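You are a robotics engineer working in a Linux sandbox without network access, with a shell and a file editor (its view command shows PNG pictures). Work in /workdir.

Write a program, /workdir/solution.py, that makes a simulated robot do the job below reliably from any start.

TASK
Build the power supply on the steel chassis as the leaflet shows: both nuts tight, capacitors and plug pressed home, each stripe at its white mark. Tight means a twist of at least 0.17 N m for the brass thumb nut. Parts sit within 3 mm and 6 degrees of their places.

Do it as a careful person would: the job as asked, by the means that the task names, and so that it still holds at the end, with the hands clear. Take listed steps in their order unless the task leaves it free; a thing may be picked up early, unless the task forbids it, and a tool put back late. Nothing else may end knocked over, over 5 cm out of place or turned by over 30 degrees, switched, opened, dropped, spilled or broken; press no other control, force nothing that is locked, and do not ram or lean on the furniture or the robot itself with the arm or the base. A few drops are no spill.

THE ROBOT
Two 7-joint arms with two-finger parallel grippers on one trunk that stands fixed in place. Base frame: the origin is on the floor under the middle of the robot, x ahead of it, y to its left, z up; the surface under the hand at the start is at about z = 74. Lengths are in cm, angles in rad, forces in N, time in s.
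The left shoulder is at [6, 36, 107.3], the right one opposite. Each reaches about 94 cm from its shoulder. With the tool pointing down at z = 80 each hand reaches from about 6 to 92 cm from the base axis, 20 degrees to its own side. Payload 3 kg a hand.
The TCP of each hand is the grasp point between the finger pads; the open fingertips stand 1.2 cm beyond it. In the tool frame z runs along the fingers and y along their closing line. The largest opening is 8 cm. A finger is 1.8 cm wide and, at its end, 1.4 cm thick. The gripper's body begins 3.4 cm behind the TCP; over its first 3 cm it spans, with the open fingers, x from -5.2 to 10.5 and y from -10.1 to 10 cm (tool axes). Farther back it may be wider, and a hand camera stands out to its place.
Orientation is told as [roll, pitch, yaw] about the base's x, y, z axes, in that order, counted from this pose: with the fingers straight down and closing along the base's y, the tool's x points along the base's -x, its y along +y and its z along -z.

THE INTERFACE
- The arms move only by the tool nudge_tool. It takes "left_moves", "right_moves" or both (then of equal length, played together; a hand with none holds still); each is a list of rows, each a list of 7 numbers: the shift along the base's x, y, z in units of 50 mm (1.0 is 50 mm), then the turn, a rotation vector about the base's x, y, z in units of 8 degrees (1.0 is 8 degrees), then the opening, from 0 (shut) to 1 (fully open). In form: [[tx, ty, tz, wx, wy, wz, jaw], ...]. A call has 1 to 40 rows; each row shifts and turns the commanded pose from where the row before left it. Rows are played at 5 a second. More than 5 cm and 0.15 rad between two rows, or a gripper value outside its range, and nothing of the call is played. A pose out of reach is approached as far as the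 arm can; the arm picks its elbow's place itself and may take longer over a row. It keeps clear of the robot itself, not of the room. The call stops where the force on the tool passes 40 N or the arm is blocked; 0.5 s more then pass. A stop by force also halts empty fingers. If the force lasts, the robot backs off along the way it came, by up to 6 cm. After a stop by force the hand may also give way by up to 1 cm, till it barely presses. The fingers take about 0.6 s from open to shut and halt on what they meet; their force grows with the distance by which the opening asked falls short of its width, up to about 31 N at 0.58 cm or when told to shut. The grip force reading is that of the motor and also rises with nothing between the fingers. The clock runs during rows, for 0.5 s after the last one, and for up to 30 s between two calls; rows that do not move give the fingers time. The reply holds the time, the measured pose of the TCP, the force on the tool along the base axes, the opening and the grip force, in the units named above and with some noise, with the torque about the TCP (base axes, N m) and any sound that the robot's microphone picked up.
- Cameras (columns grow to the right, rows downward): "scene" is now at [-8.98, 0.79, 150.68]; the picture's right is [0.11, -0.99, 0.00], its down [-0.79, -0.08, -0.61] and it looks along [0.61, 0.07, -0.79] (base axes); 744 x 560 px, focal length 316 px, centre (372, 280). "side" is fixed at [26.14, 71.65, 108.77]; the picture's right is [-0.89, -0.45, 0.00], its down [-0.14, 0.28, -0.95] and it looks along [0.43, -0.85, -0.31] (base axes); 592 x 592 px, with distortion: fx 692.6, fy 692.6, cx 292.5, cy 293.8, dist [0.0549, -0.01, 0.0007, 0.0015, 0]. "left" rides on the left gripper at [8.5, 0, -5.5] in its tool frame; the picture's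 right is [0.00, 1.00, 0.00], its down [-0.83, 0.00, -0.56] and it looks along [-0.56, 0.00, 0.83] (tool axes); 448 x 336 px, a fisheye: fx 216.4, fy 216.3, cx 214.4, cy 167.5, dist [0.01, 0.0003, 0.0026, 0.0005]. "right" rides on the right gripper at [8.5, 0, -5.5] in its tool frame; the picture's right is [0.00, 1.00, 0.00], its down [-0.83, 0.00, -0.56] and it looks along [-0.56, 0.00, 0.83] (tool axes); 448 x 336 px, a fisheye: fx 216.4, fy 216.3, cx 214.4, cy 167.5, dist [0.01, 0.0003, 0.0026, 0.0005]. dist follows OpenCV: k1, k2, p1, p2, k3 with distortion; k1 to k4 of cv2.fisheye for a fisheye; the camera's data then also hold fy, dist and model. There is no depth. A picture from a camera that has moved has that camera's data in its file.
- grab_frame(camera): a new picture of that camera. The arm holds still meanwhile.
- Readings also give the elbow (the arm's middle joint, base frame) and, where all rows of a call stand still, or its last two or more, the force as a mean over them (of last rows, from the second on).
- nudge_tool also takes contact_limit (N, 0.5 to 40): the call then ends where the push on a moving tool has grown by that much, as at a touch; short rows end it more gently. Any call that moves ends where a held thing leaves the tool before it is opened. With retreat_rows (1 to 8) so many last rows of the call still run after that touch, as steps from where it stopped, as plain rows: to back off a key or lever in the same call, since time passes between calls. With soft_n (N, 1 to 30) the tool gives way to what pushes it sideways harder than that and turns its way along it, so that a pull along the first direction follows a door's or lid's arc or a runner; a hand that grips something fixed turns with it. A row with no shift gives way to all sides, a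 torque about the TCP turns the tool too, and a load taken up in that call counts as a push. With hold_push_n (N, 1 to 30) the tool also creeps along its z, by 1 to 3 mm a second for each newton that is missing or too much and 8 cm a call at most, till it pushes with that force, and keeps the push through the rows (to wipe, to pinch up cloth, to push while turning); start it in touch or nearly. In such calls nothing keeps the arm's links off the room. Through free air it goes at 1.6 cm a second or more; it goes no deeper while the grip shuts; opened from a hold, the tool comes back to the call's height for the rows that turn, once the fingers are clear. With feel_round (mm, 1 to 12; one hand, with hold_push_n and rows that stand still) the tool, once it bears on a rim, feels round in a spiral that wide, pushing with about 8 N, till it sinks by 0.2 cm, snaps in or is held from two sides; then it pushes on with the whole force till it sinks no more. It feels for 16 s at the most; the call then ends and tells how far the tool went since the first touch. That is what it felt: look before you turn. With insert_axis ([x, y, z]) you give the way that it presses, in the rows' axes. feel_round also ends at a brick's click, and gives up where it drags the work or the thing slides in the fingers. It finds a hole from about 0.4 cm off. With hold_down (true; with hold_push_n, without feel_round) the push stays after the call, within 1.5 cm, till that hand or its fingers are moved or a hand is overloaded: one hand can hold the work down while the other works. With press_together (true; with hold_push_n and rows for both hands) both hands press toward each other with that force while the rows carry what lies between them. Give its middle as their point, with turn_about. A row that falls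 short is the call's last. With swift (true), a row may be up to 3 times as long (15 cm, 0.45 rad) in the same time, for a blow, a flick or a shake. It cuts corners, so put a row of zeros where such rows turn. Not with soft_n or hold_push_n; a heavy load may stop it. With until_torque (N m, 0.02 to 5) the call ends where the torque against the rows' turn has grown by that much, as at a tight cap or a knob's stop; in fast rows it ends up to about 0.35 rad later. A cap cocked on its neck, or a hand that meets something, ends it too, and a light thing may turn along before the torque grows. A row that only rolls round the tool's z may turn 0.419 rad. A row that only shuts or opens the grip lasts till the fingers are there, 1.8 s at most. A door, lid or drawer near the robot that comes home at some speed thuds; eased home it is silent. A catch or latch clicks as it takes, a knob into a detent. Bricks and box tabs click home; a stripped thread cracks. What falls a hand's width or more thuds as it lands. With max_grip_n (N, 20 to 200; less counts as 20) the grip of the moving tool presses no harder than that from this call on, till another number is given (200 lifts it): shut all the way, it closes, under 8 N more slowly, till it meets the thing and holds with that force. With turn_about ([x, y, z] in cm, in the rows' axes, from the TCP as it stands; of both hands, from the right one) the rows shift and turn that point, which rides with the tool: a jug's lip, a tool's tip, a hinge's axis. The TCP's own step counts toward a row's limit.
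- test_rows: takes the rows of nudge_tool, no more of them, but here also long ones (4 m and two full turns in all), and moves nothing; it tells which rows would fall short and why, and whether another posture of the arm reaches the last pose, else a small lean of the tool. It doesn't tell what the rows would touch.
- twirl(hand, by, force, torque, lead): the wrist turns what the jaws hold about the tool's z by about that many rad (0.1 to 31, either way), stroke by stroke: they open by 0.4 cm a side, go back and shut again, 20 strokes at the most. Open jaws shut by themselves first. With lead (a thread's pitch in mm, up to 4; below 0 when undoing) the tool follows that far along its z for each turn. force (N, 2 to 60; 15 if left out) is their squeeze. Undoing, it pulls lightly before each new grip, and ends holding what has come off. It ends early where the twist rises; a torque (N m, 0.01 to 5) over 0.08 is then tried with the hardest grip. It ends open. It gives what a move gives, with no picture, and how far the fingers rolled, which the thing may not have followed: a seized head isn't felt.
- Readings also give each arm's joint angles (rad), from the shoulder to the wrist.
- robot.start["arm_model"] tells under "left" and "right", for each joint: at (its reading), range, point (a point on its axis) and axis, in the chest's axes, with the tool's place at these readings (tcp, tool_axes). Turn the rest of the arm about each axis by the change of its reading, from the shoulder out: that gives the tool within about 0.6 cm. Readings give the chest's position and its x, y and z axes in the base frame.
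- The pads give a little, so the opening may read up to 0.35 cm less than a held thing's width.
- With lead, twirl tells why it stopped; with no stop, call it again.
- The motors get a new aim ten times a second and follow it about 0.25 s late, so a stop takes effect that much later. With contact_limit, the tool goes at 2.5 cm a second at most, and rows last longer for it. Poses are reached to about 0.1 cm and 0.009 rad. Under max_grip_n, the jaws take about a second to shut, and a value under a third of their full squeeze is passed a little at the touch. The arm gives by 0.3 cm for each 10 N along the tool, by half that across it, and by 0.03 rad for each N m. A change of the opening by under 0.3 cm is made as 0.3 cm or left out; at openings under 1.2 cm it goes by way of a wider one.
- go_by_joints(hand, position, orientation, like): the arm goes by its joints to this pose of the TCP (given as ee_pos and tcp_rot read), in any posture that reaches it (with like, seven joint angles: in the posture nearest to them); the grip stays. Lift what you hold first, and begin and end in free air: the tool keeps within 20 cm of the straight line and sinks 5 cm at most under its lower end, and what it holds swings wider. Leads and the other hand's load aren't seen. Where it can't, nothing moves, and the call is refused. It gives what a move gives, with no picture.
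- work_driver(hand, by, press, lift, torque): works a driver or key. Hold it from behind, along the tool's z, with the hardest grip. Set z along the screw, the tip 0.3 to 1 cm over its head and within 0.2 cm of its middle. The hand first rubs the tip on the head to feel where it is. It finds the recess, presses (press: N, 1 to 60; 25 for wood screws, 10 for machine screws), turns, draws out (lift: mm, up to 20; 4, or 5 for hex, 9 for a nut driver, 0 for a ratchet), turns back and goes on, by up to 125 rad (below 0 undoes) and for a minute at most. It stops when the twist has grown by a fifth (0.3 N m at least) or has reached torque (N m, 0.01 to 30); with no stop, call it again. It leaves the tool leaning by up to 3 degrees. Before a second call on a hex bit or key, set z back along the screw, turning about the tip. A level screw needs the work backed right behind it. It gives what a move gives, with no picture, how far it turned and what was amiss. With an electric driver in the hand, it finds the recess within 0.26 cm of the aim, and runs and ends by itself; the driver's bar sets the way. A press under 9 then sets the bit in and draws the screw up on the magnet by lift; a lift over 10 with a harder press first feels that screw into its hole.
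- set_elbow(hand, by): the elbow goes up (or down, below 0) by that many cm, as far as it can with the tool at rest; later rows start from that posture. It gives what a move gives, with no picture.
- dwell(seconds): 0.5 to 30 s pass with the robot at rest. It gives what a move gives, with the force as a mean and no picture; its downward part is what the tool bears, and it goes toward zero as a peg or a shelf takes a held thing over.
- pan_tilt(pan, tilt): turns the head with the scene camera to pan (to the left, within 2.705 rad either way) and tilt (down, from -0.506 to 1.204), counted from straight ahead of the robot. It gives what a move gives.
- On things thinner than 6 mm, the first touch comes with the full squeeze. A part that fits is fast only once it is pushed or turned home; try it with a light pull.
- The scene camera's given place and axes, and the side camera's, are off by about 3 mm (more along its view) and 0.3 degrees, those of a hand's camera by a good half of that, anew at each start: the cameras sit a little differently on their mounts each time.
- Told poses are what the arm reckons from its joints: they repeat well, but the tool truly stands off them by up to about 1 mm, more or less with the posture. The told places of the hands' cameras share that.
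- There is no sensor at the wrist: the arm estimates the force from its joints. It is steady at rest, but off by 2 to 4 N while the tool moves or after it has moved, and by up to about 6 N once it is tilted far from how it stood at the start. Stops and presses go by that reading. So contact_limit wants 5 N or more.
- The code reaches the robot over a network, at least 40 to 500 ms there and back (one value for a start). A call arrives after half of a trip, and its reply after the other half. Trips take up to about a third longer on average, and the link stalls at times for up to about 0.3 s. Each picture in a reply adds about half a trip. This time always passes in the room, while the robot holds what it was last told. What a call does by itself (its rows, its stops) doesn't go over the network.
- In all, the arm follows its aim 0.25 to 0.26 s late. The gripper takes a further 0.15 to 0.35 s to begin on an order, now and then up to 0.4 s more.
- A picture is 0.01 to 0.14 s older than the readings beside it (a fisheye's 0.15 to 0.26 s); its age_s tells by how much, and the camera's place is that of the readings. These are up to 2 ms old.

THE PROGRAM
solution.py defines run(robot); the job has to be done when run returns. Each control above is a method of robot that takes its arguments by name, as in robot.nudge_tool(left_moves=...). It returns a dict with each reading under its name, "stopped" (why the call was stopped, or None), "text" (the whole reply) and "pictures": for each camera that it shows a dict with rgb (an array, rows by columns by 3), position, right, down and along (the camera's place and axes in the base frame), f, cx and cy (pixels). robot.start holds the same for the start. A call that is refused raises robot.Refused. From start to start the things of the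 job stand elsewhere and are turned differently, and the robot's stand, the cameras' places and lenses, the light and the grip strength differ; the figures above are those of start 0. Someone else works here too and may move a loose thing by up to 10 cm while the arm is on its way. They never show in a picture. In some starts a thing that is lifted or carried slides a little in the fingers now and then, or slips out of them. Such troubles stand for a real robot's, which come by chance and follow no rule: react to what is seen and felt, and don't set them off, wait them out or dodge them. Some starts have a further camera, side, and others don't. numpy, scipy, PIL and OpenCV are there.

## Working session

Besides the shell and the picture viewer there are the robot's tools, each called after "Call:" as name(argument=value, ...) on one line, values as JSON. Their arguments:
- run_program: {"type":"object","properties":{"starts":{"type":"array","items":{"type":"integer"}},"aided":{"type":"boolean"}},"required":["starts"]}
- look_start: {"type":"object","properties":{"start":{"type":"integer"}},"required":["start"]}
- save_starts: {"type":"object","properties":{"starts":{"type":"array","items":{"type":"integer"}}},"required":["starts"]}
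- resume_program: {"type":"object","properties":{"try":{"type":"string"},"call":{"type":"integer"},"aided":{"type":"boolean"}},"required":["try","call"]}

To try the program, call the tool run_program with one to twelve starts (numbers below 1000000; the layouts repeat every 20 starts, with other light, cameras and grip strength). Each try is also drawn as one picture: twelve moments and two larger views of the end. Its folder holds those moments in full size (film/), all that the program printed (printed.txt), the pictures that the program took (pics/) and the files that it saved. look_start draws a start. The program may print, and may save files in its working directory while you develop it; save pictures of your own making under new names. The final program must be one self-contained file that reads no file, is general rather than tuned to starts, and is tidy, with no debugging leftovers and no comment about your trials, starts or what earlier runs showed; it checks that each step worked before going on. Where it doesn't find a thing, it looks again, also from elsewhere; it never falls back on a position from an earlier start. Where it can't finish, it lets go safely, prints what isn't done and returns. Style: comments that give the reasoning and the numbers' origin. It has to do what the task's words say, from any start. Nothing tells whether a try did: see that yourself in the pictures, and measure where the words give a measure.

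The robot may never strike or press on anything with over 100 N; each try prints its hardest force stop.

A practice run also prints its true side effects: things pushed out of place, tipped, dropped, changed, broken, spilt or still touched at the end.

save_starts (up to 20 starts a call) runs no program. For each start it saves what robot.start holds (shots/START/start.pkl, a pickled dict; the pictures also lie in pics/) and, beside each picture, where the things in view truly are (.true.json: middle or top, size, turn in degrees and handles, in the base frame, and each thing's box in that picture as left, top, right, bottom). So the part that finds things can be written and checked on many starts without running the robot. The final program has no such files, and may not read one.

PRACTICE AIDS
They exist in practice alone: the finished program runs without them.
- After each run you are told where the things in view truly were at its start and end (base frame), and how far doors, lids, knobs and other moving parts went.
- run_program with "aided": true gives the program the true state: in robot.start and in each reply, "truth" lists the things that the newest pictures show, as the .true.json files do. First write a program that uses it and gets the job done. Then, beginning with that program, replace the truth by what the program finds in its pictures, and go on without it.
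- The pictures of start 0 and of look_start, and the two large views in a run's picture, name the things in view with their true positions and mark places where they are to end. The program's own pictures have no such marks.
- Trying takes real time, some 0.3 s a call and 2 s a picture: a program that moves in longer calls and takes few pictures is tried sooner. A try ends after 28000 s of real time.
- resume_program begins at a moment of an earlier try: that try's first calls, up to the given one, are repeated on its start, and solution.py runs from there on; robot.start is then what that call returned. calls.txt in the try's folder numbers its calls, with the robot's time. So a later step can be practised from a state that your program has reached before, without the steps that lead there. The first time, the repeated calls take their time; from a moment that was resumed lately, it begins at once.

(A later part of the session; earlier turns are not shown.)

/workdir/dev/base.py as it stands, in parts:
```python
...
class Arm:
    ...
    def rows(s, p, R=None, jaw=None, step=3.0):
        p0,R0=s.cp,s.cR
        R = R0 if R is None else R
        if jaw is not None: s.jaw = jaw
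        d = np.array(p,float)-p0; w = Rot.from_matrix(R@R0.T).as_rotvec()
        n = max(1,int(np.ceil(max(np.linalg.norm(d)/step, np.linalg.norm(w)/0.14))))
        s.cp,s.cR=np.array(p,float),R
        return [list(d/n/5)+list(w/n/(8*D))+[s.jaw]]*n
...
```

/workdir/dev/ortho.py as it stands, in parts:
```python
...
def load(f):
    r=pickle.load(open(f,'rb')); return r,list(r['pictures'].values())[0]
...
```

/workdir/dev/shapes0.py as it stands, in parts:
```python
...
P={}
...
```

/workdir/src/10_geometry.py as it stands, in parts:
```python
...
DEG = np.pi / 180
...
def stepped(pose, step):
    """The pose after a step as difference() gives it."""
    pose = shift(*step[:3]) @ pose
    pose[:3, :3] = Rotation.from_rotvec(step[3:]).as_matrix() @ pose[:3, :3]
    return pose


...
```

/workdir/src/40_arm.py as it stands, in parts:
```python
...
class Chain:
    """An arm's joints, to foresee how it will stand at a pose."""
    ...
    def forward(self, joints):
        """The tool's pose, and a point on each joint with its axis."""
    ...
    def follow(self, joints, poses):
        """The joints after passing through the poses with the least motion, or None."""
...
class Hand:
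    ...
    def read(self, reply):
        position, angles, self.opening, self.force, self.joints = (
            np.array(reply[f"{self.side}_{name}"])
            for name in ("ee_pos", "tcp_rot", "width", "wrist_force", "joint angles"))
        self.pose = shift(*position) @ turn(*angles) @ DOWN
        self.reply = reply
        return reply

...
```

Call:
run_program(starts=[12], aided=true)

```text
start 12: the program ran to its end; ended at 505 s after 164 calls; force stops 0; side effects: none; picture: runs/007_start12/film.png
truly, at the start (base frame, cm): steel chassis middle [55.7, 3.8, 77.1], turned 21.0 degrees; rubber disc middle [48.2, 30.2, 76.3], turned 73.0 degrees; rubber disc middle [54.9, 28.2, 76.3], turned 73.0 degrees; steel disc middle [61.6, 26.1, 76.3], turned 73.0 degrees; ring transformer middle [36.0, 21.9, 75.5], turned -80.0 degrees; finned heat sink middle [36.2, 7.4, 75.0], turned 50.0 degrees; square rectifier middle [37.8, -26.0, 74.9], turned 1.0 degrees; brass thumb nut middle [38.7, -4.5, 75.2], turned -178.0 degrees; brass thumb nut middle [39.0, -15.0, 75.2], turned -6.0 degrees; blue capacitor middle [53.9, -22.7, 75.5], turned -155.0 degrees; blue capacitor middle [52.9, -14.6, 77.2], turned 86.0 degrees; orange terminal plug middle [43.3, -23.7, 74.7], turned 5.0 degrees; blue banana plug middle [55.7, -35.6, 74.6], turned 90.0 degrees; peg board middle [54.9, 28.2, 75.3], turned -107.0 degrees; capacitor block middle [52.9, -14.6, 74.7], turned -94.0 degrees; blue banana plug middle [55.7, -40.8, 74.6], turned 90.0 degrees
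truly, at the end (base frame, cm): steel chassis middle [55.5, 3.7, 77.1], turned 20.0 degrees; rubber disc middle [48.6, 1.1, 75.7], turned 22.0 degrees; rubber disc middle [48.6, 1.2, 76.0], turned 25.0 degrees; steel disc middle [48.6, 1.2, 76.3], turned 26.0 degrees; ring transformer middle [36.2, 31.4, 75.5], turned -77.0 degrees; finned heat sink middle [36.2, 7.4, 75.0], turned 50.0 degrees; square rectifier middle [37.8, -26.0, 74.9], turned 1.0 degrees; brass thumb nut middle [48.6, 1.2, 80.7], turned -69.0 degrees; brass thumb nut middle [39.0, -15.0, 75.2], turned -6.0 degrees; blue capacitor middle [53.9, -22.7, 75.5], turned -155.0 degrees; blue capacitor middle [52.9, -14.6, 77.2], turned 86.0 degrees; orange terminal plug middle [43.3, -23.7, 74.7], turned 5.0 degrees; capacitor block middle [52.9, -14.6, 74.7], turned -94.0 degrees; brown mailer right inner wall middle [47.5, 47.1, 74.1], turned to 0.0 degrees (shut 90.0, open 0.0); brown mailer right wall top middle [47.5, 51.0, 74.1], turned to 0.0 degrees (shut 90.0, open 0.0); brown mailer right outer wall middle [47.5, 55.0, 74.1], turned to -0.0 degrees (shut 90.0, open 0.0)
truly, parts that move: brown mailer right inner wall turns from 90 (shut) to 0 (open) degrees: 0 at the start, 0 to 0 on the way, 0 at the end; brown mailer right wall top turns from 90 (shut) to 0 (open) degrees: 0 at the start, 0 to 0 on the way, 0 at the end; brown mailer right outer wall turns from 90 (shut) to 0 (open) degrees: -0 at the start, -0 to -0 on the way, -0 at the end
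016 0.006 2.257] 0.78
over           #152 t=272.4 r p [48.68  1.2  82.57] lag [-0.228  0.006 -0.089  0.002 -0.006 -0.003] F [0.3 1.3 1.6] M [-0.01, 0.05, 0.06] w 2.41 g 31.0
   [153 nudge_tool t=275.1] stopped in row 6 (right hand): the force on the tool changed by as much as was asked; the commanded pose now lies on the row's line, as far along as the tool got | stopped in row 6 (right hand): the force on the tool changed by as much as was asked; the commanded pose now lies on the row's line, as far along as the tool got
down           #153 t=275.1 r p [48.7   1.14 82.22] lag [0. 0. 0. 0. 0. 0.] F [0.8 0.5 3.1] M [0.03, 0.23, 0.11] w 2.41 g 30.5
  short by -0.14
   [155 twirl t=340.5] None | fingers rolled: 19.373 / strokes: 7
twirl          #155 t=340.5 r p [48.66  1.17 82.2 ] lag [0. 0. 0. 0. 0. 0.] F [ 0.3 -0.1  0.6] M [0.08, -0.03, 0.18] w 3.89 g 0.1
   [('steel chassis', [55.6, 3.7, 77.1], 21.0, 0), ('rubber disc', [48.6, 1.0, 75.7], 23.0, 0), ('rubber disc', [48.7, 1.2, 76.0], 26.0, 0), ('steel disc', [48.7, 1.1, 76.3], 26.0, 0), ('brass thumb nut', [48.7, 1.1, 80.9], -78.0, 0)]
   [157 twirl t=402.3] None | fingers rolled: 15.708 / strokes: 6
twirl          #157 t=402.3 r p [48.57  1.17 82.17] lag [0. 0. 0. 0. 0. 0.] F [-1.2 -0.5  1.5] M [0.04, -0.14, -0.05] w 3.56 g 0.0
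   [('steel chassis', [55.5, 3.7, 77.1], 21.0, 0), ('rubber disc', [48.6, 1.1, 75.7], 22.0, 0), ('rubber disc', [48.6, 1.2, 76.0], 25.0, 0), ('steel disc', [48.6, 1.2, 76.3], 26.0, 0), ('brass thumb nut', [48.6, 1.1, 80.7], 101.0, 0)]
   [159 twirl t=428.6] the twist at the wrist rose to the torque asked for | fingers rolled: 2.618 / strokes: 3 / stopped: the twist at the wrist rose to the torque asked for
twirl          #159 t=428.6 r p [48.58  1.13 82.12] lag [0. 0. 0. 0. 0. 0.] F [-0.3 -0.1 -0.2] M [0.09, 0.08, 0.01] w 3.6 g 0.1
   [('steel chassis', [55.5, 3.7, 77.1], 21.0, 0), ('rubber disc', [48.6, 1.1, 75.7], 22.0, 0), ('rubber disc', [48.6, 1.2, 76.0], 25.0, 0), ('steel disc', [48.6, 1.2, 76.3], 26.0, 0), ('brass thumb nut', [48.6, 1.1, 80.7], -69.0, 0)]
   [161 twirl t=501.2] None | fingers rolled: 16.581 / strokes: 6
twirl          #161 t=501.2 r p [48.58  1.25 82.33] lag [0. 0. 0. 0. 0. 0.] F [0.2 0.7 0.4] M [0.03, 0.07, 0.01] w 3.67 g 0.2
   [('steel chassis', [55.5, 3.7, 77.1], 20.0, 0), ('rubber disc', [48.6, 1.1, 75.7], 22.0, 0), ('rubber disc', [48.6, 1.2, 76.0], 25.0, 0), ('steel disc', [48.6, 1.2, 76.3], 26.0, 0), ('brass thumb nut', [48.6, 1.2, 80.7], -69.0, 0)]
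```

```bash
cd /workdir; cut -c1-330 runs/007_start12/printed.txt | head -90
```

```text
{'steel chassis': 1, 'rubber disc': 2, 'steel disc': 1, 'ring transformer': 1, 'finned heat sink': 1, 'square rectifier': 1, 'brass thumb nut': 2, 'blue capacitor': 2, 'orange terminal plug': 1, 'blue banana plug': 2, 'peg board': 1, 'capacitor block': 1}
   [2 test_rows t=None] None | right hand would fall short: row 4 (row 4: joint 7 at its end (1 is at the shoulder); short by 0.0 cm and 0.541 rad; another posture of the arm reaches the last pose)
dict_keys(['stopped', 'text', 'right hand would fall short', 'truth', 'pictures'])
cal right [-0.001 -0.264 -0.187  0.    -0.002 -0.001 -0.001 -0.067 -0.093 -0.001 -0.    -0.006] rms [0.01  0.017 0.028 0.003 0.003 0.002] [np.float64(0.83), np.float64(0.82), np.float64(0.84), np.float64(0.78), np.float64(0.8), np.float64(0.81)]
cal left [-0.169  0.072 -0.013 -0.003 -0.003  0.001  0.047  0.007  0.081 -0.001 -0.    -0.005] rms [0.014 0.009 0.017 0.003 0.003 0.002] [np.float64(0.85), np.float64(0.86), np.float64(0.86), np.float64(0.83), np.float64(0.85), np.float64(0.79)]
== rubber disc
  fit [ 0.042  0.073  0.006 -0.     0.    -0.   ] 0.75
at grasp       #36 t=79.3 l p [48.25 30.21 77.26] lag [-0.019  0.057 -0.032 -0.001 -0.    -0.001] F [ 1.3 -0.8  1.7] M [0.03, 0.24, -0.03] w 7.6 g 0.0
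shut           #38 t=83.3 l p [48.27 30.32 77.26] lag [ 0.001  0.167 -0.032 -0.001 -0.    -0.001] F [ 1.6 -1.4  2.4] M [0.02, 0.34, 0.02] w 4.97 g 18.2
  in hand [-0.02   0.049 -0.007  0.    -0.    -0.   ] 0.76
lifted         #41 t=87.5 l p [48.2  30.24 87.99] lag [-0.069  0.087 -0.01  -0.001 -0.    -0.001] F [ 0.9 -1.   2.6] M [-0.06, 0.14, 0.06] w 4.97 g 18.3
  in hand now [-0.015 -0.011 -0.005  0.008 -0.003  0.026] [-0.007 -0.006  0.962] 0.65
over           #49 t=98.2 l p [48.79  1.26 81.63] lag [-0.031  0.157  0.025 -0.002 -0.003 -0.007] F [1.1 0.  2.7] M [-0.11, 0.29, 0.04] w 4.97 g 17.6
down           #50 t=103.9 l p [48.77  1.23 76.84] lag [-0.051  0.127  0.135 -0.007  0.002 -0.008] F [1.  1.4 6.3] M [-0.18, 0.4, 0.05] w 4.97 g 18.0
  short by 0.2
   [('steel chassis', [55.7, 3.8, 77.1], 0), ('rubber disc', [48.7, 1.2, 75.7], 0)]
== ring transformer
  fit [ 0.105  0.147 -0.006  0.     0.    -0.   ] 0.31
at grasp       #61 t=121.9 l p [36.12 22.   75.87] lag [ 0.005  0.156 -0.175  0.006 -0.006 -0.002] F [ 1.8 -0.8  1. ] M [-0.06, 0.31, 0.0] w 7.96 g 0.1
shut           #63 t=125.4 l p [36.08 22.02 75.88] lag [-0.035  0.176 -0.165 -0.    -0.006 -0.002] F [2.  0.8 0.6] M [-0.22, 0.43, 0.02] w 0.0 g 23.2
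  in hand [ 0.02  -0.011 -0.001 -0.    -0.     0.   ] 0.47
lifted         #66 t=130.7 l p [36.08 22.06 87.85] lag [-0.035  0.216 -0.15   0.002  0.001 -0.002] F [0.4 0.4 0.6] M [-0.14, 0.25, -0.07] w 0.0 g 23.0
  in hand now [ 0.141  0.015  0.067  0.006  0.059 -0.01 ] [0.139 0.035 1.871] -0.12
over           #74 t=142.0 l p [48.78  1.18 82.44] lag [-0.096  0.233 -0.134  0.003 -0.003 -0.002] F [ 2.5 -0.1  2.6] M [-0.15, 0.48, 0.02] w 0.0 g 22.8
   [75 nudge_tool t=144.9] stopped in row 7 (left hand): the force on the tool changed by as much as was asked; the commanded pose now lies on the row's line, as far along as the tool got | stopped in row 7 (left hand): the force on the tool changed by as much as was asked; the commanded pose now lies on the row's line, as far a
down           #75 t=144.9 l p [48.8   1.2  81.49] lag [0. 0. 0. 0. 0. 0.] F [ 1.4 -1.   0.5] M [-0.1, 0.24, 0.18] w 0.0 g 23.0
  short by 3.63
   [('steel chassis', [55.7, 3.8, 77.1], 0), ('rubber disc', [48.7, 1.2, 75.7], 0)]
== rubber disc
  fit [ 0.055  0.028  0.02  -0.    -0.    -0.   ] 0.76
at grasp       #86 t=162.5 l p [54.93 28.27 77.28] lag [-0.057 -0.082 -0.053 -0.005 -0.009 -0.006] F [ 0.3 -0.5  2.2] M [0.05, 0.19, 0.14] w 7.6 g 0.1
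shut           #88 t=166.2 l p [54.94 28.26 77.29] lag [-0.047 -0.092 -0.043 -0.005 -0.007 -0.006] F [-1.5  1.1  1.6] M [-0.37, 0.19, -0.05] w 4.97 g 18.2
  in hand [ 0.022  0.035 -0.005  0.    -0.    -0.   ] 0.72
lifted         #91 t=170.3 l p [54.95 28.18 87.94] lag [-0.037 -0.172 -0.06  -0.005 -0.005 -0.007] F [ 0.4 -1.8  1.1] M [0.2, 0.36, 0.03] w 4.97 g 17.6
  in hand now [-0.013 -0.029 -0.017  0.016 -0.008  0.055] [-0.005 -0.024  0.967] 0.64
over           #99 t=180.7 l p [48.95  1.3  81.59] lag [ 0.049 -0.072 -0.021 -0.007 -0.    -0.003] F [ 0.4 -1.8  0.2] M [0.14, 0.27, 0.01] w 4.97 g 18.0
   [100 nudge_tool t=183.1] stopped in row 4 (left hand): the force on the tool changed by as much as was asked; the commanded pose now lies on the row's line, as far along as the tool got | stopped in row 4 (left hand): the force on the tool changed by as much as was asked; the commanded pose now lies on the row's line, as far 
down           #100 t=183.1 l p [48.87  1.27 81.24] lag [0. 0. 0. 0. 0. 0.] F [0.3 0.1 1.9] M [-0.19, 0.27, 0.04] w 4.97 g 18.4
  short by 1.29
   [101 nudge_tool t=191.5] stopped in row 5 (left hand): it sank and bears again, or is held from two sides; the commanded pose is now the measured one | the left tool went since the first touch: [-0.11, 0.03, -3.11] / stopped in row 5 (left hand): it sank and bears again, or is held from two sides; the commanded pose is now th
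felt           #101 t=191.5 l p [48.79  1.31 77.09] lag [0. 0. 0. 0. 0. 0.] F [ 2.  -0.5  2.2] M [-0.13, 0.48, 0.03] w 4.97 g 17.8
  short by [-0.03  0.07 -2.86]
   [('steel chassis', [55.7, 3.8, 77.1], 0), ('rubber disc', [48.7, 1.2, 75.7], 0), ('rubber disc', [48.7, 1.3, 76.0], 0)]
== steel disc
  fit [-0.004  0.103  0.007  0.    -0.     0.   ] 0.83
at grasp       #112 t=208.0 l p [61.65 26.26 77.34] lag [ 0.068 -0.017 -0.05   0.001 -0.002 -0.   ] F [ 2.1 -1.   1.1] M [-0.01, 0.47, 0.08] w 7.16 g 0.2
shut           #114 t=211.6 l p [61.65 26.26 77.35] lag [ 0.068 -0.017 -0.04   0.001 -0.002 -0.   ] F [ 2.2 -0.9  1.1] M [-0.01, 0.48, 0.09] w 4.57 g 30.8
  in hand [-0.049  0.064  0.001 -0.     0.    -0.   ] 0.79
lifted         #117 t=215.7 l p [61.6  26.25 87.95] lag [ 0.018 -0.027 -0.05   0.001 -0.002 -0.   ] F [0.3 0.  2.1] M [-0.15, 0.09, 0.1] w 4.57 g 30.5
  in hand now [ 0.144  0.01   0.026  0.001 -0.054  0.059] [0.149 0.018 1.089] 0.46
over           #125 t=226.1 l p [48.91  1.08 81.65] lag [ 0.023 -0.08   0.018 -0.003  0.001  0.002] F [0.7 1.1 0.6] M [-0.04, 0.23, 0.1] w 4.57 g 30.6
   [126 nudge_tool t=228.4] stopped in row 3 (left hand): the force on the tool changed by as much as was asked; the commanded pose now lies on the row's line, as far along as the tool got | stopped in row 3 (left hand): the force on the tool changed by as much as was asked; the commanded pose now lies on the row's line, as far 
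down           #126 t=228.4 l p [48.89  1.08 81.36] lag [0. 0. 0. 0. 0. 0.] F [0.7 0.5 0.6] M [-0.05, 0.21, 0.03] w 4.57 g 31.3
  short by 1.0
   [127 nudge_tool t=233.6] stopped in row 5 (left hand): it sank and bears again, or is held from two sides; the commanded pose is now the measured one | the left tool went since the first touch: [-0.07, 0.15, -3.87] / stopped in row 5 (left hand): it sank and bears again, or is held from two sides; the commanded pose is now th
felt           #127 t=233.6 l p [48.83  1.28 77.44] lag [0. 0. 0. 0. 0. 0.] F [1.1 0.5 2.5] M [-0.04, 0.2, -0.1] w 4.57 g 31.1
  short by [-0.1   0.22 -2.92]
   [('steel chassis', [55.7, 3.8, 77.1], 0), ('rubber disc', [48.7, 1.2, 75.7], 0), ('rubber disc', [48.7, 1.3, 76.0], 0), ('steel disc', [48.7, 1.3, 76.3], 0)]
== nut
  fit [-0.014 -0.027  0.011  0.     0.     0.   ] 0.78
at grasp       #139 t=253.9 r p [38.7  -4.56 76.22] lag [-0.13  -0.157 -0.019  0.001 -0.     0.003] F [-0.2  1.6  1.2] M [-0.09, 0.03, 0.07] w 4.9 g 0.1
shut           #141 t=257.0 r p [38.69 -4.57 76.22] lag [-0.14  -0.167 -0.019  0.001 -0.     0.003] F [-0.3  1.4  1.2] M [-0.08, 0.04, 0.07] w 2.41 g 31.5
  in hand [-0.068 -0.041 -0.013 -0.    -0.    -0.   ] 0.71
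lifted         #144 t=261.0 r p [38.72 -4.52 88.01] lag [-0.11  -0.117  0.01  -0.004 -0.002  0.003] F [ 1.1  1.  -0.1] M [-0.06, 0.23, -0.04] w 2.41 g 30.9
  in hand now [ 0.085  0.009 -0.032  0.     0.014  0.006] [0.016 0.006 2.257] 0.78
over           #152 t=272.4 r p [48.68  1.2  82.57] lag [-0.228  0.006 -0.089  0.002 -0.006 -0.003] F [0.3 1.3 1.6] M [-0.01, 0.05, 0.06] w 2.41 g 31.0
   [153 nudge_tool t=275.1] stopped in row 6 (right hand): the force on the tool changed by as much as was asked; the commanded pose now lies on the row's line, as far along as the tool got | stopped in row 6 (right hand): the force on the tool changed by as much as was asked; the commanded pose now lies on the row's line, as fa
down           #153 t=275.1 r p [48.7   1.14 82.22] lag [0. 0. 0. 0. 0. 0.] F [0.8 0.5 3.1] M [0.03, 0.23, 0.11] w 2.41 g 30.5
  short by -0.14
   [155 twirl t=340.5] None | fingers rolled: 19.373 / strokes: 7
twirl          #155 t=340.5 r p [48.66  1.17 82.2 ] lag [0. 0. 0. 0. 0. 0.] F [ 0.3 -0.1  0.6] M [0.08, -0.03, 0.18] w 3.89 g 0.1
   [('steel chassis', [55.6, 3.7, 77.1], 21.0, 0), ('rubber disc', [48.6, 1.0, 75.7], 23.0, 0), ('rubber disc', [48.7, 1.2, 76.0], 26.0, 0), ('steel disc', [48.7, 1.1, 76.3], 26.0, 0), ('brass thumb nut', [48.7, 1.1, 80.9], -78.0, 0)]
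   [157 twirl t=402.3] None | fingers rolled: 15.708 / strokes: 6
twirl          #157 t=402.3 r p [48.57  1.17 82.17] lag [0. 0. 0. 0. 0. 0.] F [-1.2 -0.5  1.5] M [0.04, -0.14, -0.05] w 3.56 g 0.0
   [('steel chassis', [55.5, 3.7, 77.1], 21.0, 0), ('rubber disc', [48.6, 1.1, 75.7], 22.0, 0), ('rubber disc', [48.6, 1.2, 76.0], 25.0, 0), ('steel disc', [48.6, 1.2, 76.3], 26.0, 0), ('brass thumb nut', [48.6, 1.1, 80.7], 101.0, 0)]
   [159 twirl t=428.6] the twist at the wrist rose to the torque asked for | fingers rolled: 2.618 / strokes: 3 / stopped: the twist at the wrist rose to the torque asked for
twirl          #159 t=428.6 r p [48.58  1.13 82.12] lag [0. 0. 0. 0. 0. 0.] F [-0.3 -0.1 -0.2] M [0.09, 0.08, 0.01] w 3.6 g 0.1
   [('steel chassis', [55.5, 3.7, 77.1], 21.0, 0), ('rubber disc', [48.6, 1.1, 75.7], 22.0, 0), ('rubber disc', [48.6, 1.2, 76.0], 25.0, 0), ('steel disc', [48.6, 1.2, 76.3], 26.0, 0), ('brass thumb nut', [48.6, 1.1, 80.7], -69.0, 0)]
   [161 twirl t=501.2] None | fingers rolled: 16.581 / strokes: 6
twirl          #161 t=501.2 r p [48.58  1.25 82.33] lag [0. 0. 0. 0. 0. 0.] F [0.2 0.7 0.4] M [0.03, 0.07, 0.01] w 3.67 g 0.2
   [('steel chassis', [55.5, 3.7, 77.1], 20.0, 0), ('rubber disc', [48.6, 1.1, 75.7], 22.0, 0), ('rubber disc', [48.6, 1.2, 76.0], 25.0, 0), ('steel disc', [48.6, 1.2, 76.3], 26.0, 0), ('brass thumb nut', [48.6, 1.2, 80.7], -69.0, 0)]
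```

View /workdir/runs/007_start12/film.png

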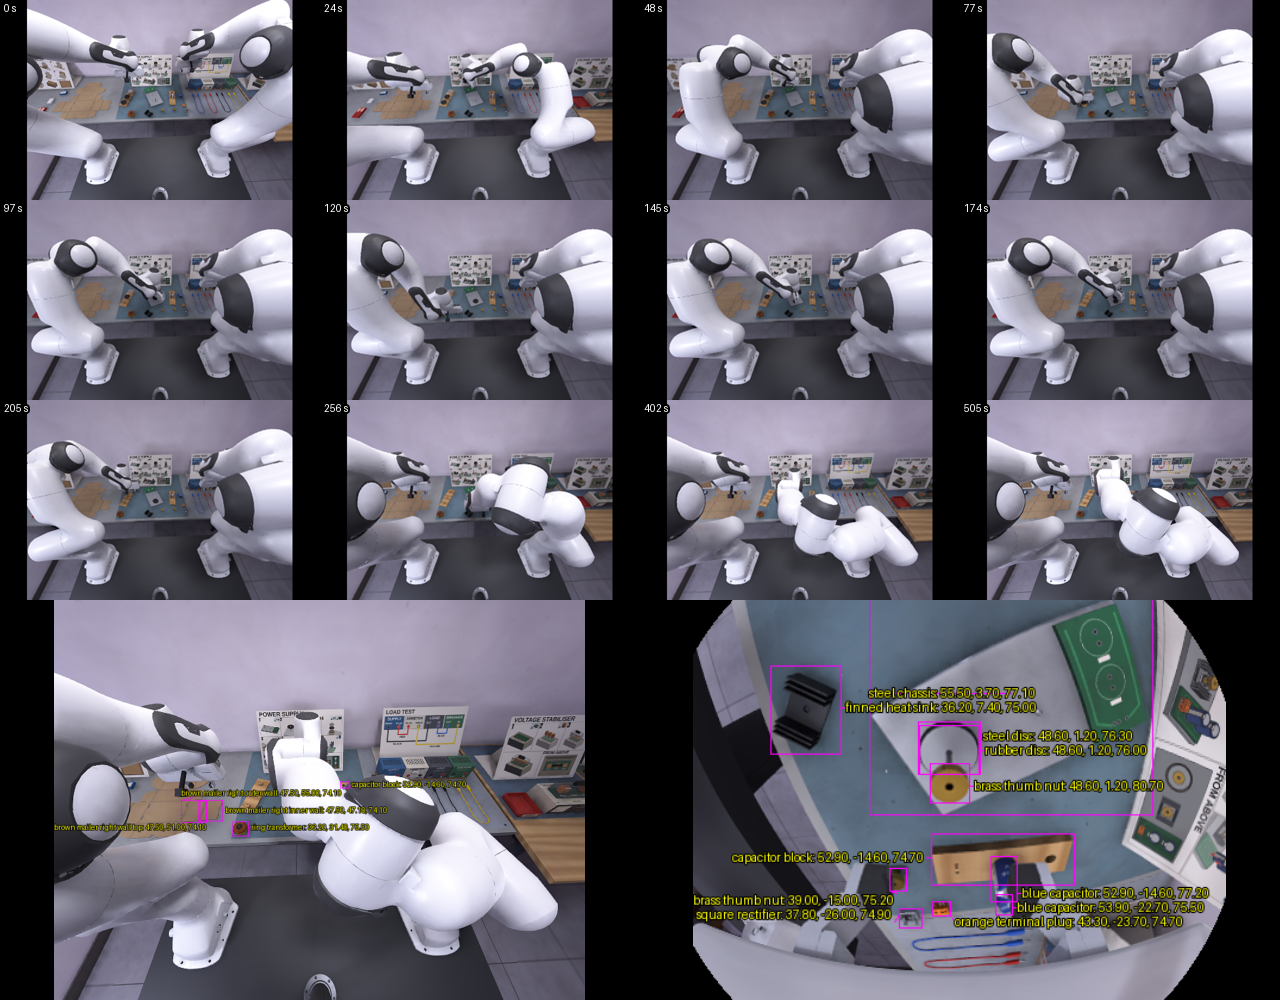

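```bash
cd /workdir && cat > dev/lg.py <<'E'
import sys,pickle,numpy as np
np.set_printoptions(precision=3,suppress=True,linewidth=220)
L=pickle.load(open(sys.argv[1]+'/log.pk','rb')); a,b=map(int,sys.argv[2:4])
prev=L[0][2]
for i,(n,k,r) in enumerate(L):
    if 'left_ee_pos' not in r: 
        if a<=i<=b: print(i,n)
        continue
    if a<=i<=b and i:
        s=k.get('hand') or ('left' if 'left_moves' in k else 'right'); rows=np.array(k.get(s+'_moves',[[0]*7]))
        d=np.subtract(r[s+'_ee_pos'],prev[s+'_ee_pos'])
        print(i,n[:5],s[0],len(rows),'t',r['time'],'cmd',(rows[:,:3].sum(0)*5).round(2),(rows[:,3:6].sum(0)*.1396).round(3),'got',d.round(2),np.subtract(r[s+'_tcp_rot'],prev[s+'_tcp_rot']),*(('q',np.round(r[s+'_joint angles'],2)) if 'q' in sys.argv else ('p',r[s+'_ee_pos'],'F',r[s+'_wrist_force'],'w',r[s+'_width'])),'STOP' if r['stopped'] else '',{x:y for x,y in k.items() if 'moves' not in x} or '')
    prev=r
E
python3 dev/lg.py runs/007_start12 1 30 q | grep -v grab; python3 dev/lg.py runs/007_start12 31 50; python3 dev/lg.py runs/007_start12 92 101
```

```text
1 nudge l 6 t 2.0 cmd [-8.72 21.54 -4.15] [ 0.002  0.    -0.004] got [-8.81 21.52 -4.14] [-0.003 -0.002 -0.002] q [ 0.06 -0.42 -0.18  2.79 -0.1   0.77 -0.04]  
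2 test_rows
3 nudge r 8 t 5.0 cmd [-4.2  29.21 -8.6 ] [ 0.002 -0.002 -0.   ] got [-4.19 29.29 -8.62] [-0.005  0.    -0.002] q [ 0.46  0.45  0.23  1.86 -0.14  0.85  0.77]  
4 nudge r 7 t 7.3 cmd [ 7.47  2.87 -8.1 ] [ 0.     0.    -0.662] got [ 7.43  2.85 -8.12] [ 0.002 -0.002 -0.656] q [ 0.58  0.79  0.08  1.5  -0.08  0.86  1.34]  
6 nudge r 12 t 11.9 cmd [0. 0. 0.] [-0.    -0.     1.309] got [-0.01 -0.03  0.06] [-0.001 -0.002  1.306] q [ 0.4   0.82  0.31  1.5  -0.3   0.87  0.16]  
8 nudge r 5 t 15.2 cmd [0. 0. 0.] [-0.263  0.348  0.   ] got [-0.14 -0.1   0.03] [0.008 0.438 0.   ] q [ 0.58  1.36  0.24  0.41 -0.22  1.81  0.03]  
10 nudge r 8 t 19.2 cmd [0. 0. 0.] [ 0.526 -0.696 -0.   ] got [ 0.14  0.16 -0.02] [-0.005 -0.874 -0.001] q [ 0.41  0.71  0.2   1.84 -0.5   0.18  0.36]  
12 nudge r 13 t 23.7 cmd [0. 0. 0.] [-0.391  0.072  1.483] got [ 0.01 -0.02  0.01] [0.005 0.44  1.486] q [ 0.14  0.93  0.66  1.47 -0.64  0.97 -1.16]  
14 nudge r 12 t 28.2 cmd [0. 0. 0.] [ 0.    -0.     1.396] got [ 0.02 -0.04 -0.1 ] [-0.002  0.    -4.889] q [ 0.02  1.03  0.85  1.46 -0.84  1.04 -2.47]  
16 nudge r 30 t 36.1 cmd [-21.17 -46.67  13.1 ] [-0.     0.    -3.526] got [-21.27 -46.77  13.16] [-0.004 -0.005  2.754] q [-0.86 -0.57  0.8   2.77  0.53  0.86 -0.51]  
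17 nudge l 10 t 39.9 cmd [ 13.7 -36.2  -5. ] [-0. -0.  0.] got [ 13.68 -36.09  -5.02] [ 0.004  0.002 -0.006] q [ 0.4   0.33  0.18  2.05 -0.08  0.77  0.63]  
18 nudge l 8 t 42.4 cmd [ 7.47  2.87 -8.1 ] [-0.    -0.     0.847] got [ 7.51  2.85 -8.12] [ 0.002 -0.002  0.849] q [ 0.48  0.6  -0.    1.85  0.    0.7   1.32]  
20 nudge l 12 t 47.8 cmd [0. 0. 0.] [ 0.     0.    -1.309] got [ 0.02 -0.04  0.  ] [ 0.001 -0.004 -1.306] q [ 0.26  0.61  0.23  1.85 -0.21  0.7   0.15]  
22 nudge l 5 t 50.8 cmd [0. 0. 0.] [0.195 0.39  0.   ] got [-0.08 -0.06 -0.01] [-0.008  0.439 -0.011] q [ 0.31  0.86  0.23  1.35 -0.16  1.39  0.09]  
24 nudge l 8 t 54.3 cmd [0. 0. 0.] [-0.389 -0.781 -0.   ] got [0.05 0.02 0.01] [ 0.001 -0.868  0.01 ] q [ 0.36  0.55  0.06  2.13 -0.36  0.03  0.3 ]  
26 nudge l 13 t 58.9 cmd [0. 0. 0.] [ 0.371  0.143 -1.483] got [-0.03  0.02 -0.05] [ 0.006  0.435 -1.489] q [-0.11  0.72  0.64  1.83 -0.6   0.79 -1.11]  
28 nudge l 12 t 63.2 cmd [0. 0. 0.] [-0.    -0.    -1.396] got [ 0.03 -0.01  0.02] [-0.006 -0.007  4.888] q [-0.29  0.85  0.86  1.79 -0.81  0.9  -2.39]  
30 nudge l 31 t 71.4 cmd [-14.97  23.53  -2.62] [0.    0.    3.341] got [-15.07  23.64  -2.58] [ 0.     0.005 -2.939] q [-0.44  0.26  0.5   2.62 -0.39  0.32  0.42]  
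31 grab_frame
32 nudge l 8 t 74.8 cmd [ 0.04  0.07 -3.99] [-0.  0. -0.] got [ 0.02  0.11 -4.04] [ 0.     0.    -0.002] p [48.16, 30.41, 77.24] F [0.2, -1.1, 2.7] w 7.6  {'contact_limit': 8}
33 nudge l 1 t 75.9 cmd [ 0.08 -0.14  0.05] [ 0.002 -0.     0.002] got [ 0.1  -0.19  0.13] [0. 0. 0.] p [48.26, 30.22, 77.37] F [0.6, -1.4, 2.7] w 7.6  
34 nudge l 1 t 77.0 cmd [-0.02  0.05 -0.08] [ 0.002 -0.     0.002] got [ 0.    0.16 -0.11] [0.009 0.    0.   ] p [48.26, 30.38, 77.26] F [1.8, -0.3, 2.5] w 7.6  
35 nudge l 1 t 78.2 cmd [-0.02 -0.11  0.03] [-0.007  0.     0.002] got [ 0.   -0.18  0.01] [-0.009  0.     0.   ] p [48.26, 30.2, 77.27] F [1.9, -0.4, 2.4] w 7.6  
36 nudge l 1 t 79.3 cmd [-0.02  0.07  0.02] [ 0.002 -0.     0.002] got [-0.01  0.01 -0.01] [0.    0.    0.009] p [48.25, 30.21, 77.26] F [1.3, -0.8, 1.7] w 7.6  
37 nudge l 2 t 81.9 cmd [0. 0. 0.] [0. 0. 0.] got [0.02 0.11 0.  ] [0. 0. 0.] p [48.27, 30.32, 77.26] F [1.5, -1.4, 2.4] w 4.97  {'max_grip_n': 20}
38 nudge l 2 t 83.3 cmd [0. 0. 0.] [0. 0. 0.] got [0. 0. 0.] [0. 0. 0.] p [48.27, 30.32, 77.26] F [1.6, -1.4, 2.4] w 4.97  
39 grab_frame
40 nudge l 3 t 85.8 cmd [0.  0.  1.5] [ 0. -0. -0.] got [-0.03 -0.02  1.52] [0. 0. 0.] p [48.24, 30.3, 78.78] F [-0.8, 0.3, 1.5] w 4.97  
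41 nudge l 4 t 87.5 cmd [0.   0.   9.21] [ 0. -0.  0.] got [-0.04 -0.06  9.21] [0. 0. 0.] p [48.2, 30.24, 87.99] F [0.9, -1.0, 2.6] w 4.97  
42 nudge l 13 t 91.1 cmd [  0.54 -28.93  -5.25] [-0.001  0.    -0.914] got [  0.54 -28.88  -5.28] [ 0.     0.    -0.917] p [48.74, 1.36, 82.71] F [-0.9, 0.3, 1.8] w 4.97  
43 grab_frame
44 nudge l 3 t 93.6 cmd [-0.01  0.01 -1.2 ] [ 0.008 -0.004  0.026] got [-0.01  0.   -1.18] [0.005 0.005 0.029] p [48.73, 1.36, 81.53] F [1.4, -0.3, 2.1] w 4.97  
45 nudge l 1 t 94.8 cmd [ 0.08 -0.12  0.01] [ 0.001 -0.004  0.001] got [ 0.1  -0.12  0.  ] [ 0.007 -0.005  0.   ] p [48.83, 1.24, 81.53] F [1.0, -0.2, 1.8] w 4.97  
46 nudge l 1 t 95.9 cmd [-0.02 -0.    0.01] [0.    0.005 0.001] got [-0.01  0.   -0.01] [-0.007  0.005 -0.001] p [48.82, 1.24, 81.52] F [0.7, 0.2, 2.3] w 4.97  
47 nudge l 1 t 97.1 cmd [-0.01 -0.    0.02] [ 0.001 -0.004  0.002] got [0.01 0.   0.01] [0.002 0.    0.   ] p [48.83, 1.24, 81.53] F [0.8, 0.2, 2.3] w 4.97  
48 nudge l 1 t 98.2 cmd [-0.02 -0.    0.01] [-0.    -0.002  0.002] got [-0.04  0.02  0.1 ] [ 0.007 -0.007  0.   ] p [48.79, 1.26, 81.63] F [1.1, 0.0, 2.7] w 4.97  
49 grab_frame
50 nudge l 20 t 103.9 cmd [ 0.   0.  -4.9] [-0. -0. -0.] got [-0.02 -0.03 -4.79] [-0.007  0.    -0.001] p [48.77, 1.23, 76.84] F [1.0, 1.4, 6.3] w 4.97  {'contact_limit': 6}
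92 nudge l 13 t 173.8 cmd [ -6.18 -27.12  -5.23] [-0.007 -0.004 -0.919] got [ -6.22 -27.07  -5.23] [-0.002 -0.007 -0.915] p [48.73, 1.11, 82.71] F [0.5, 1.3, 1.4] w 4.97  
93 grab_frame
94 nudge l 3 t 176.2 cmd [ 0.01  0.01 -1.22] [ 0.016 -0.008  0.055] got [ 0.05  0.07 -1.27] [0.018 0.007 0.052] p [48.78, 1.18, 81.44] F [1.0, -0.8, 0.9] w 4.97  
95 nudge l 1 t 177.3 cmd [0.04 0.06 0.11] [0.004 0.003 0.006] got [ 0.03 -0.02  0.14] [-0.007  0.005  0.007] p [48.81, 1.16, 81.58] F [-0.2, -0.5, 0.5] w 4.97  
96 nudge l 1 t 178.4 cmd [ 0.01  0.08 -0.03] [ 0.005 -0.005 -0.001] got [-0.01  0.07  0.05] [0.012 0.    0.   ] p [48.8, 1.23, 81.63] F [-0.6, 0.2, 1.2] w 4.97  
97 nudge l 1 t 179.6 cmd [ 0.02  0.01 -0.08] [-0.003  0.004 -0.001] got [-0.01  0.03 -0.15] [0. 0. 0.] p [48.79, 1.26, 81.48] F [-0.2, -0.3, 1.7] w 4.97  
98 nudge l 1 t 180.7 cmd [ 0.03 -0.02  0.07] [-0.003  0.004 -0.001] got [0.16 0.04 0.11] [-0.012  0.001  0.   ] p [48.95, 1.3, 81.59] F [0.4, -1.8, 0.2] w 4.97  
99 grab_frame
100 nudge l 7 t 183.1 cmd [ 0.   0.  -1.6] [-0. -0.  0.] got [-0.08 -0.03 -0.35] [0. 0. 0.] p [48.87, 1.27, 81.24] F [0.3, 0.1, 1.9] w 4.97 STOP {'contact_limit': 6}
101 nudge l 5 t 191.5 cmd [0. 0. 0.] [0. 0. 0.] got [-0.08  0.04 -4.15] [-0.021  0.001 -0.003] p [48.79, 1.31, 77.09] F [2.0, -0.5, 2.2] w 4.97 STOP {'hold_push_n': 8, 'feel_round': 4}
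```

```bash
cd /workdir && cat > tmp/j1.py <<'E'
import pickle,numpy as np
np.set_printoptions(precision=3,suppress=True,linewidth=220)
exec(open('src/10_geometry.py').read()); exec(open('src/40_arm.py').read())
L=pickle.load(open('runs/007_start12/log.pk','rb')); prev=L[0][2]; ch={s:Chain(prev,s) for s in('left','right')}
for i,(n,k,r) in enumerate(L):
    if n!='nudge_tool':
        if 'left_ee_pos' in r: prev=r
        continue
    s='left' if 'left_moves' in k else 'right'; rows=np.array(k[s+'_moves']); q0=np.array(prev[s+'_joint angles']); q1=np.array(r[s+'_joint angles'])
    T=ch[s].forward(q0)[0]; P=[]
    for x in rows: T=stepped(T,x[:6]*([5]*3+[8*DEG]*3)); P.append(T)
    q=ch[s].follow(q0,P)
    big=np.abs(q1-q0).max()>.1
    if (big and i<60) or (not big and 30<i<100): print(i,s[0],'pred',((q-q0)*1000).round(1),'got',((q1-q0)*1000).round(0), 'fk err',(ch[s].forward(q1)[0][:3,3]-r[s+'_ee_pos']).round(2))
    prev=r
E
python3 tmp/j1.py
```

```text
1 l pred [-222.9 -295.8 -273.   407.2 -123.9 -113.9 -395.9] got [-227. -298. -269.  410. -115. -114. -402.] fk err [-0.    0.01 -0.02]
3 r pred [ 338.7  372.5  160.3 -280.3 -129.1  -79.3  563.3] got [ 348.  375.  154. -287. -131.  -72.  567.] fk err [-0.08  0.11 -0.05]
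4 r pred [ 111.6  341.4 -148.9 -368.    60.5   14.9  580.6] got [ 115.  338. -154. -365.   63.   11.  574.] fk err [0.02 0.09 0.1 ]
6 r pred [ -188.7    27.8   237.3    -4.4  -226.4    20.  -1186.7] got [ -182.    23.   227.     0.  -220.    16. -1187.] fk err [0.06 0.02 0.09]
8 r pred [  179.1   520.4   -57.8 -1032.3    62.2   913.8  -116.2] got [  189.   548.   -70. -1083.    79.   940.  -122.] fk err [-0.1   0.09 -0.03]
10 r pred [  214.4   867.9    51.7 -1352.6    24.   -424.3  -121.8] got [ -173.  -651.   -35.  1427.  -278. -1631.   325.] fk err [-0.05  0.03 -0.08]
12 r pred [ -292.5   226.4   482.5  -368.7  -168.6   787.8 -1505.3] got [ -274.   217.   458.  -373.  -143.   788. -1519.] fk err [-0.03  0.03 -0.04]
14 r pred [ -121.8    99.    193.4   -14.7  -204.2    80.2 -1308.9] got [ -122.    97.   190.   -12.  -202.    74. -1309.] fk err [-0.    0.02  0.02]
16 r pred [ -847.2 -1574.8   -81.3  1307.7  1341.1  -183.   1983.7] got [ -871. -1597.   -54.  1312.  1372.  -180.  1964.] fk err [0.04 0.09 0.02]
17 l pred [ 355.6  749.6  347.5 -735.1   22.9   -6.   662.8] got [ 351.  750.  351. -736.   21.   -2.  658.] fk err [-0.03 -0.   -0.01]
18 l pred [  68.5  267.4 -175.1 -199.3   82.7  -75.2  689.7] got [  73.  269. -180. -203.   82.  -71.  692.] fk err [-0.01  0.03  0.02]
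20 l pred [ -228.5    14.7   243.4    -0.6  -217.9     6.9 -1170.3] got [ -221.    14.   237.     0.  -213.     3. -1169.] fk err [-0.04 -0.04  0.02]
22 l pred [  51.7  245.8   -3.7 -496.    47.5  684.4  -46.9] got [  50.  246.   -3. -494.   50.  685.  -57.] fk err [-0.04  0.07 -0.04]
24 l pred [   62.5  -304.4  -173.    779.3  -205.3 -1366.4   213.5] got [   54.  -304.  -164.   775.  -195. -1358.   211.] fk err [0.04 0.08 0.  ]
26 l pred [ -493.    184.1   600.9  -313.2  -260.4   778.6 -1395.3] got [ -474.   171.   577.  -303.  -239.   761. -1414.] fk err [-0.08  0.03 -0.04]
28 l pred [ -176.4   122.    218.5   -21.6  -222.4    97.4 -1279.5] got [ -173.   126.   218.   -32.  -218.   111. -1281.] fk err [ 0.01  0.09 -0.05]
30 l pred [-152.2 -590.5 -366.5  825.1  409.2 -591.1 2816.8] got [-159. -595. -357.  827.  420. -583. 2806.] fk err [-0.02 -0.03  0.01]
32 l pred [ 120.3  129.1 -158.   -43.4 -171.5  -82.7  129.5] got [ 127.  129. -166.  -43. -166.  -85.  126.] fk err [0.01 0.04 0.01]
33 l pred [ 4.9 -0.4 -0.3 -2.8  0.5  3.6  5.7] got [ 0. -2.  5. -2.  6.  3. -2.] fk err [0.03 0.05 0.01]
34 l pred [ 5.2  1.7 -6.4 -0.6 -4.9 -1.4  6. ] got [ 16.   2. -16.  -2. -14.   2.  14.] fk err [-0.04 -0.02 -0.04]
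35 l pred [-9.1  0.6  9.6  1.8  9.5 -2.8 -7.2] got [-12.   2.  13.   0.  10.  -3. -10.] fk err [ 0.02 -0.   -0.01]
36 l pred [ 1.6 -1.5 -2.6  0.7 -1.4  0.7  2.8] got [ 3.  0. -4.  2.  4. -2.  7.] fk err [-0.05  0.05 -0.05]
37 l pred [-0. -0.  0.  0.  0.  0. -0.] got [-3.  0.  0.  0.  0.  0. -2.] fk err [-0.05  0.06 -0.05]
38 l pred [-0. -0.  0.  0.  0.  0. -0.] got [0. 0. 0. 0. 0. 0. 0.] fk err [-0.05  0.06 -0.05]
40 l pred [-47.6 -47.1  58.9  17.3  54.1  31.6 -42.7] got [-46. -49.  59.  18.  57.  33. -47.] fk err [-0.04  0.05 -0.03]
41 l pred [-231.8 -320.9  327.9   50.4  476.5  219.4 -347.8] got [-179. -323.  278.   52.  482.  218. -347.] fk err [-0.04  0.02 -0.03]
42 l pred [ 503.7  531.4   16.1 -462.7 -592.6  125.5   35.5] got [ 516.  524.    2. -459. -581.  119.   24.] fk err [-0.03  0.07 -0.01]
44 l pred [ 31.1  22.5 -34.4  -7.9 -28.1 -14.6  48.3] got [ 32.  24. -33. -11. -23. -11.  45.] fk err [-0.04 -0.03 -0.01]
45 l pred [ 5.1  1.1 -3.  -3.7 -3.7  0.3  5.2] got [ 7. -2. -7. -1. -9. -7. 11.] fk err [0.02 0.01 0.04]
46 l pred [-2.7  1.3  3.4 -1.7  5.6  4.8 -4.3] got [ -6.   4.   5.  -4.  11.   9. -11.] fk err [0.06 0.09 0.02]
47 l pred [ 2.7 -2.3 -2.4  1.7 -3.2 -2.3  5.7] got [ 0.  0.  0.  0. -2.  0.  0.] fk err [0.06 0.1  0.01]
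48 l pred [ 1.2 -1.6 -1.1  1.8 -1.5 -2.6  3.8] got [  6.  -7.  -4.   7.  -7. -10.  11.] fk err [-0.03 -0.03  0.  ]
50 l pred [ 75.3 109.7 -97.1 -39.7 -96.8 -68.9  66.5] got [  56.  115.  -78.  -42. -103.  -60.   64.] fk err [ 0.01 -0.02  0.01]
52 l pred [-0. -0.  0.  0.  0.  0. -0.] got [ 0.  0.  0.  2.  0.  0. -1.] fk err [-0.07  0.01 -0.06]
53 l pred [ -78.2 -111.   100.8   40.    99.1   70.1  -67.1] got [ -65. -110.   87.   37.   98.   72.  -63.] fk err [-0.03  0.08 -0.06]
55 l pred [-256.9 -411.5 -108.8  714.9   86.3 -450.7  578.5] got [-347. -398.  -38.  705.  -14. -438.  660.] fk err [-0.08  0.03 -0.01]
57 l pred [ 300.7  175.6 -383.4 -109.3 -441.1  -73.3  356.9] got [ 356.  171. -433. -101. -401.  -93.  326.] fk err [-0.1  -0.02 -0.03]
58 l pred [-9.4 -3.7 16.5  1.1 18.8  3.9 -8.5] got [-13.  -5.  22.   0.  22.   9. -14.] fk err [-0.04  0.03 -0.03]
59 l pred [ 0.7  1.1 -4.   0.3 -2.6 -3.7  3.6] got [  2.   3.  -8.   0.  -7. -10.   5.] fk err [-0.05  0.04 -0.01]
60 l pred [-3.8 -3.1  8.   0.9  8.4 10.3 -6.6] got [ 5. -3. -4.  0.  0. 10.  5.] fk err [-0.05  0.13 -0.02]
61 l pred [-10.5  -0.1  10.3   2.   10.1  -1.9 -12.7] got [2. 0. 4. 0. 4. 0. 0.] fk err [-0.09  0.05 -0.03]
62 l pred [-0. -0.  0.  0.  0.  0. -0.] got [-3.  0.  0.  1.  0. -7. -3.] fk err [-0.01 -0.01  0.01]
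63 l pred [ 0.  0. -0. -0. -0. -0.  0.] got [0. 0. 0. 0. 0. 0. 0.] fk err [-0.01 -0.01  0.01]
69 l pred [ -8.1  20.6 -20.8  25.4 -40.1 -93.6   7.1] got [ -5.  20. -21.  24. -42. -94.   2.] fk err [0.06 0.02 0.05]
70 l pred [-1.4  2.8  4.9 -6.   9.   5.8 -1.5] got [-7.  5.  9. -3. 16.  3. -5.] fk err [-0.1  -0.06  0.01]
71 l pred [ 8.5 -2.4 -4.6 -1.6 -6.   3.   7.3] got [12. -4. -9. -4. -9.  4. 12.] fk err [ 0.03 -0.01  0.04]
72 l pred [-4.   1.5  3.7  0.4  2.8  0.4 -7.3] got [ -5.   2.   7.   0.   7.   7. -16.] fk err [0.01 0.01 0.01]
73 l pred [ 2.6 -0.9 -4.7  0.7 -4.3 -6.5  8.5] got [ 7. -3. -9.  2. -8. -9. 18.] fk err [-0.02  0.03 -0.01]
75 l pred [  86.6   95.  -111.   -38.3 -101.4  -61.5   66.3] got [ 19.  19. -24.  -7. -20. -14.  10.] fk err [-0.02 -0.02  0.02]
77 l pred [-0. -0.  0.  0.  0. -0.  0.] got [ 0.  0. -2.  0.  0.  0.  2.] fk err [ 0.03  0.09 -0.03]
83 l pred [-3.5 -0.7  2.2 -1.6  4.5  5.7 -3. ] got [-4. -1.  2. -2.  4.  3. -5.] fk err [-0.01  0.04 -0.01]
84 l pred [ 0.2  1.1  0.7 -0.4  2.   2.5  0.9] got [-1.  1.  2. -3.  7.  9.  2.] fk err [0.05 0.08 0.05]
85 l pred [ 2.3 -1.1 -2.5  1.9 -5.7 -6.1  0.9] got [  5.  -1.  -4.   5.  -9. -12.   3.] fk err [-0.01  0.01  0.  ]
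86 l pred [-0.8  0.5  1.1 -3.   3.9  7.1 -0.1] got [-4.  0.  0.  0.  0.  0. -3.] fk err [0.01 0.1  0.01]
87 l pred [-0.  0.  0.  0.  0. -0. -0.] got [ 0.  1.  0. -2.  3.  3. -2.] fk err [ 0.03  0.14 -0.01]
88 l pred [-0.  0. -0. -0. -0. -0. -0.] got [0. 0. 0. 0. 0. 0. 0.] fk err [ 0.03  0.14 -0.01]
90 l pred [-30.3 -38.9  38.2  14.6  36.7  25.1 -27.6] got [-27. -40.  39.  14.  41.  27. -31.] fk err [-0.03 -0.04  0.03]
94 l pred [ 44.   17.1 -44.9 -10.3 -27.5  -9.5  80.5] got [ 44.  17. -47. -10. -28. -11.  75.] fk err [0.05 0.06 0.01]
95 l pred [-1.2 -1.7  2.2 -2.3  6.6  8.7  0.5] got [-4.  0.  7. -2. 14.  9. -4.] fk err [-0.07  0.01 -0.  ]
96 l pred [ 4.6 -2.7 -4.8  1.5 -6.8 -0.3  5.9] got [  9.  -7.  -9.   2. -10.   0.  11.] fk err [ 0.01  0.07 -0.01]
97 l pred [-3.   3.7  1.5 -1.1  2.7 -0.9 -5.1] got [ 2.  4. -1. -2. -2. -2.  1.] fk err [-0.   -0.07  0.04]
98 l pred [-4.8  1.   4.5 -1.1  5.9  1.7 -7. ] got [-12.   3.   8.  -2.  12.   2. -15.] fk err [-0.02 -0.02  0.01]
```

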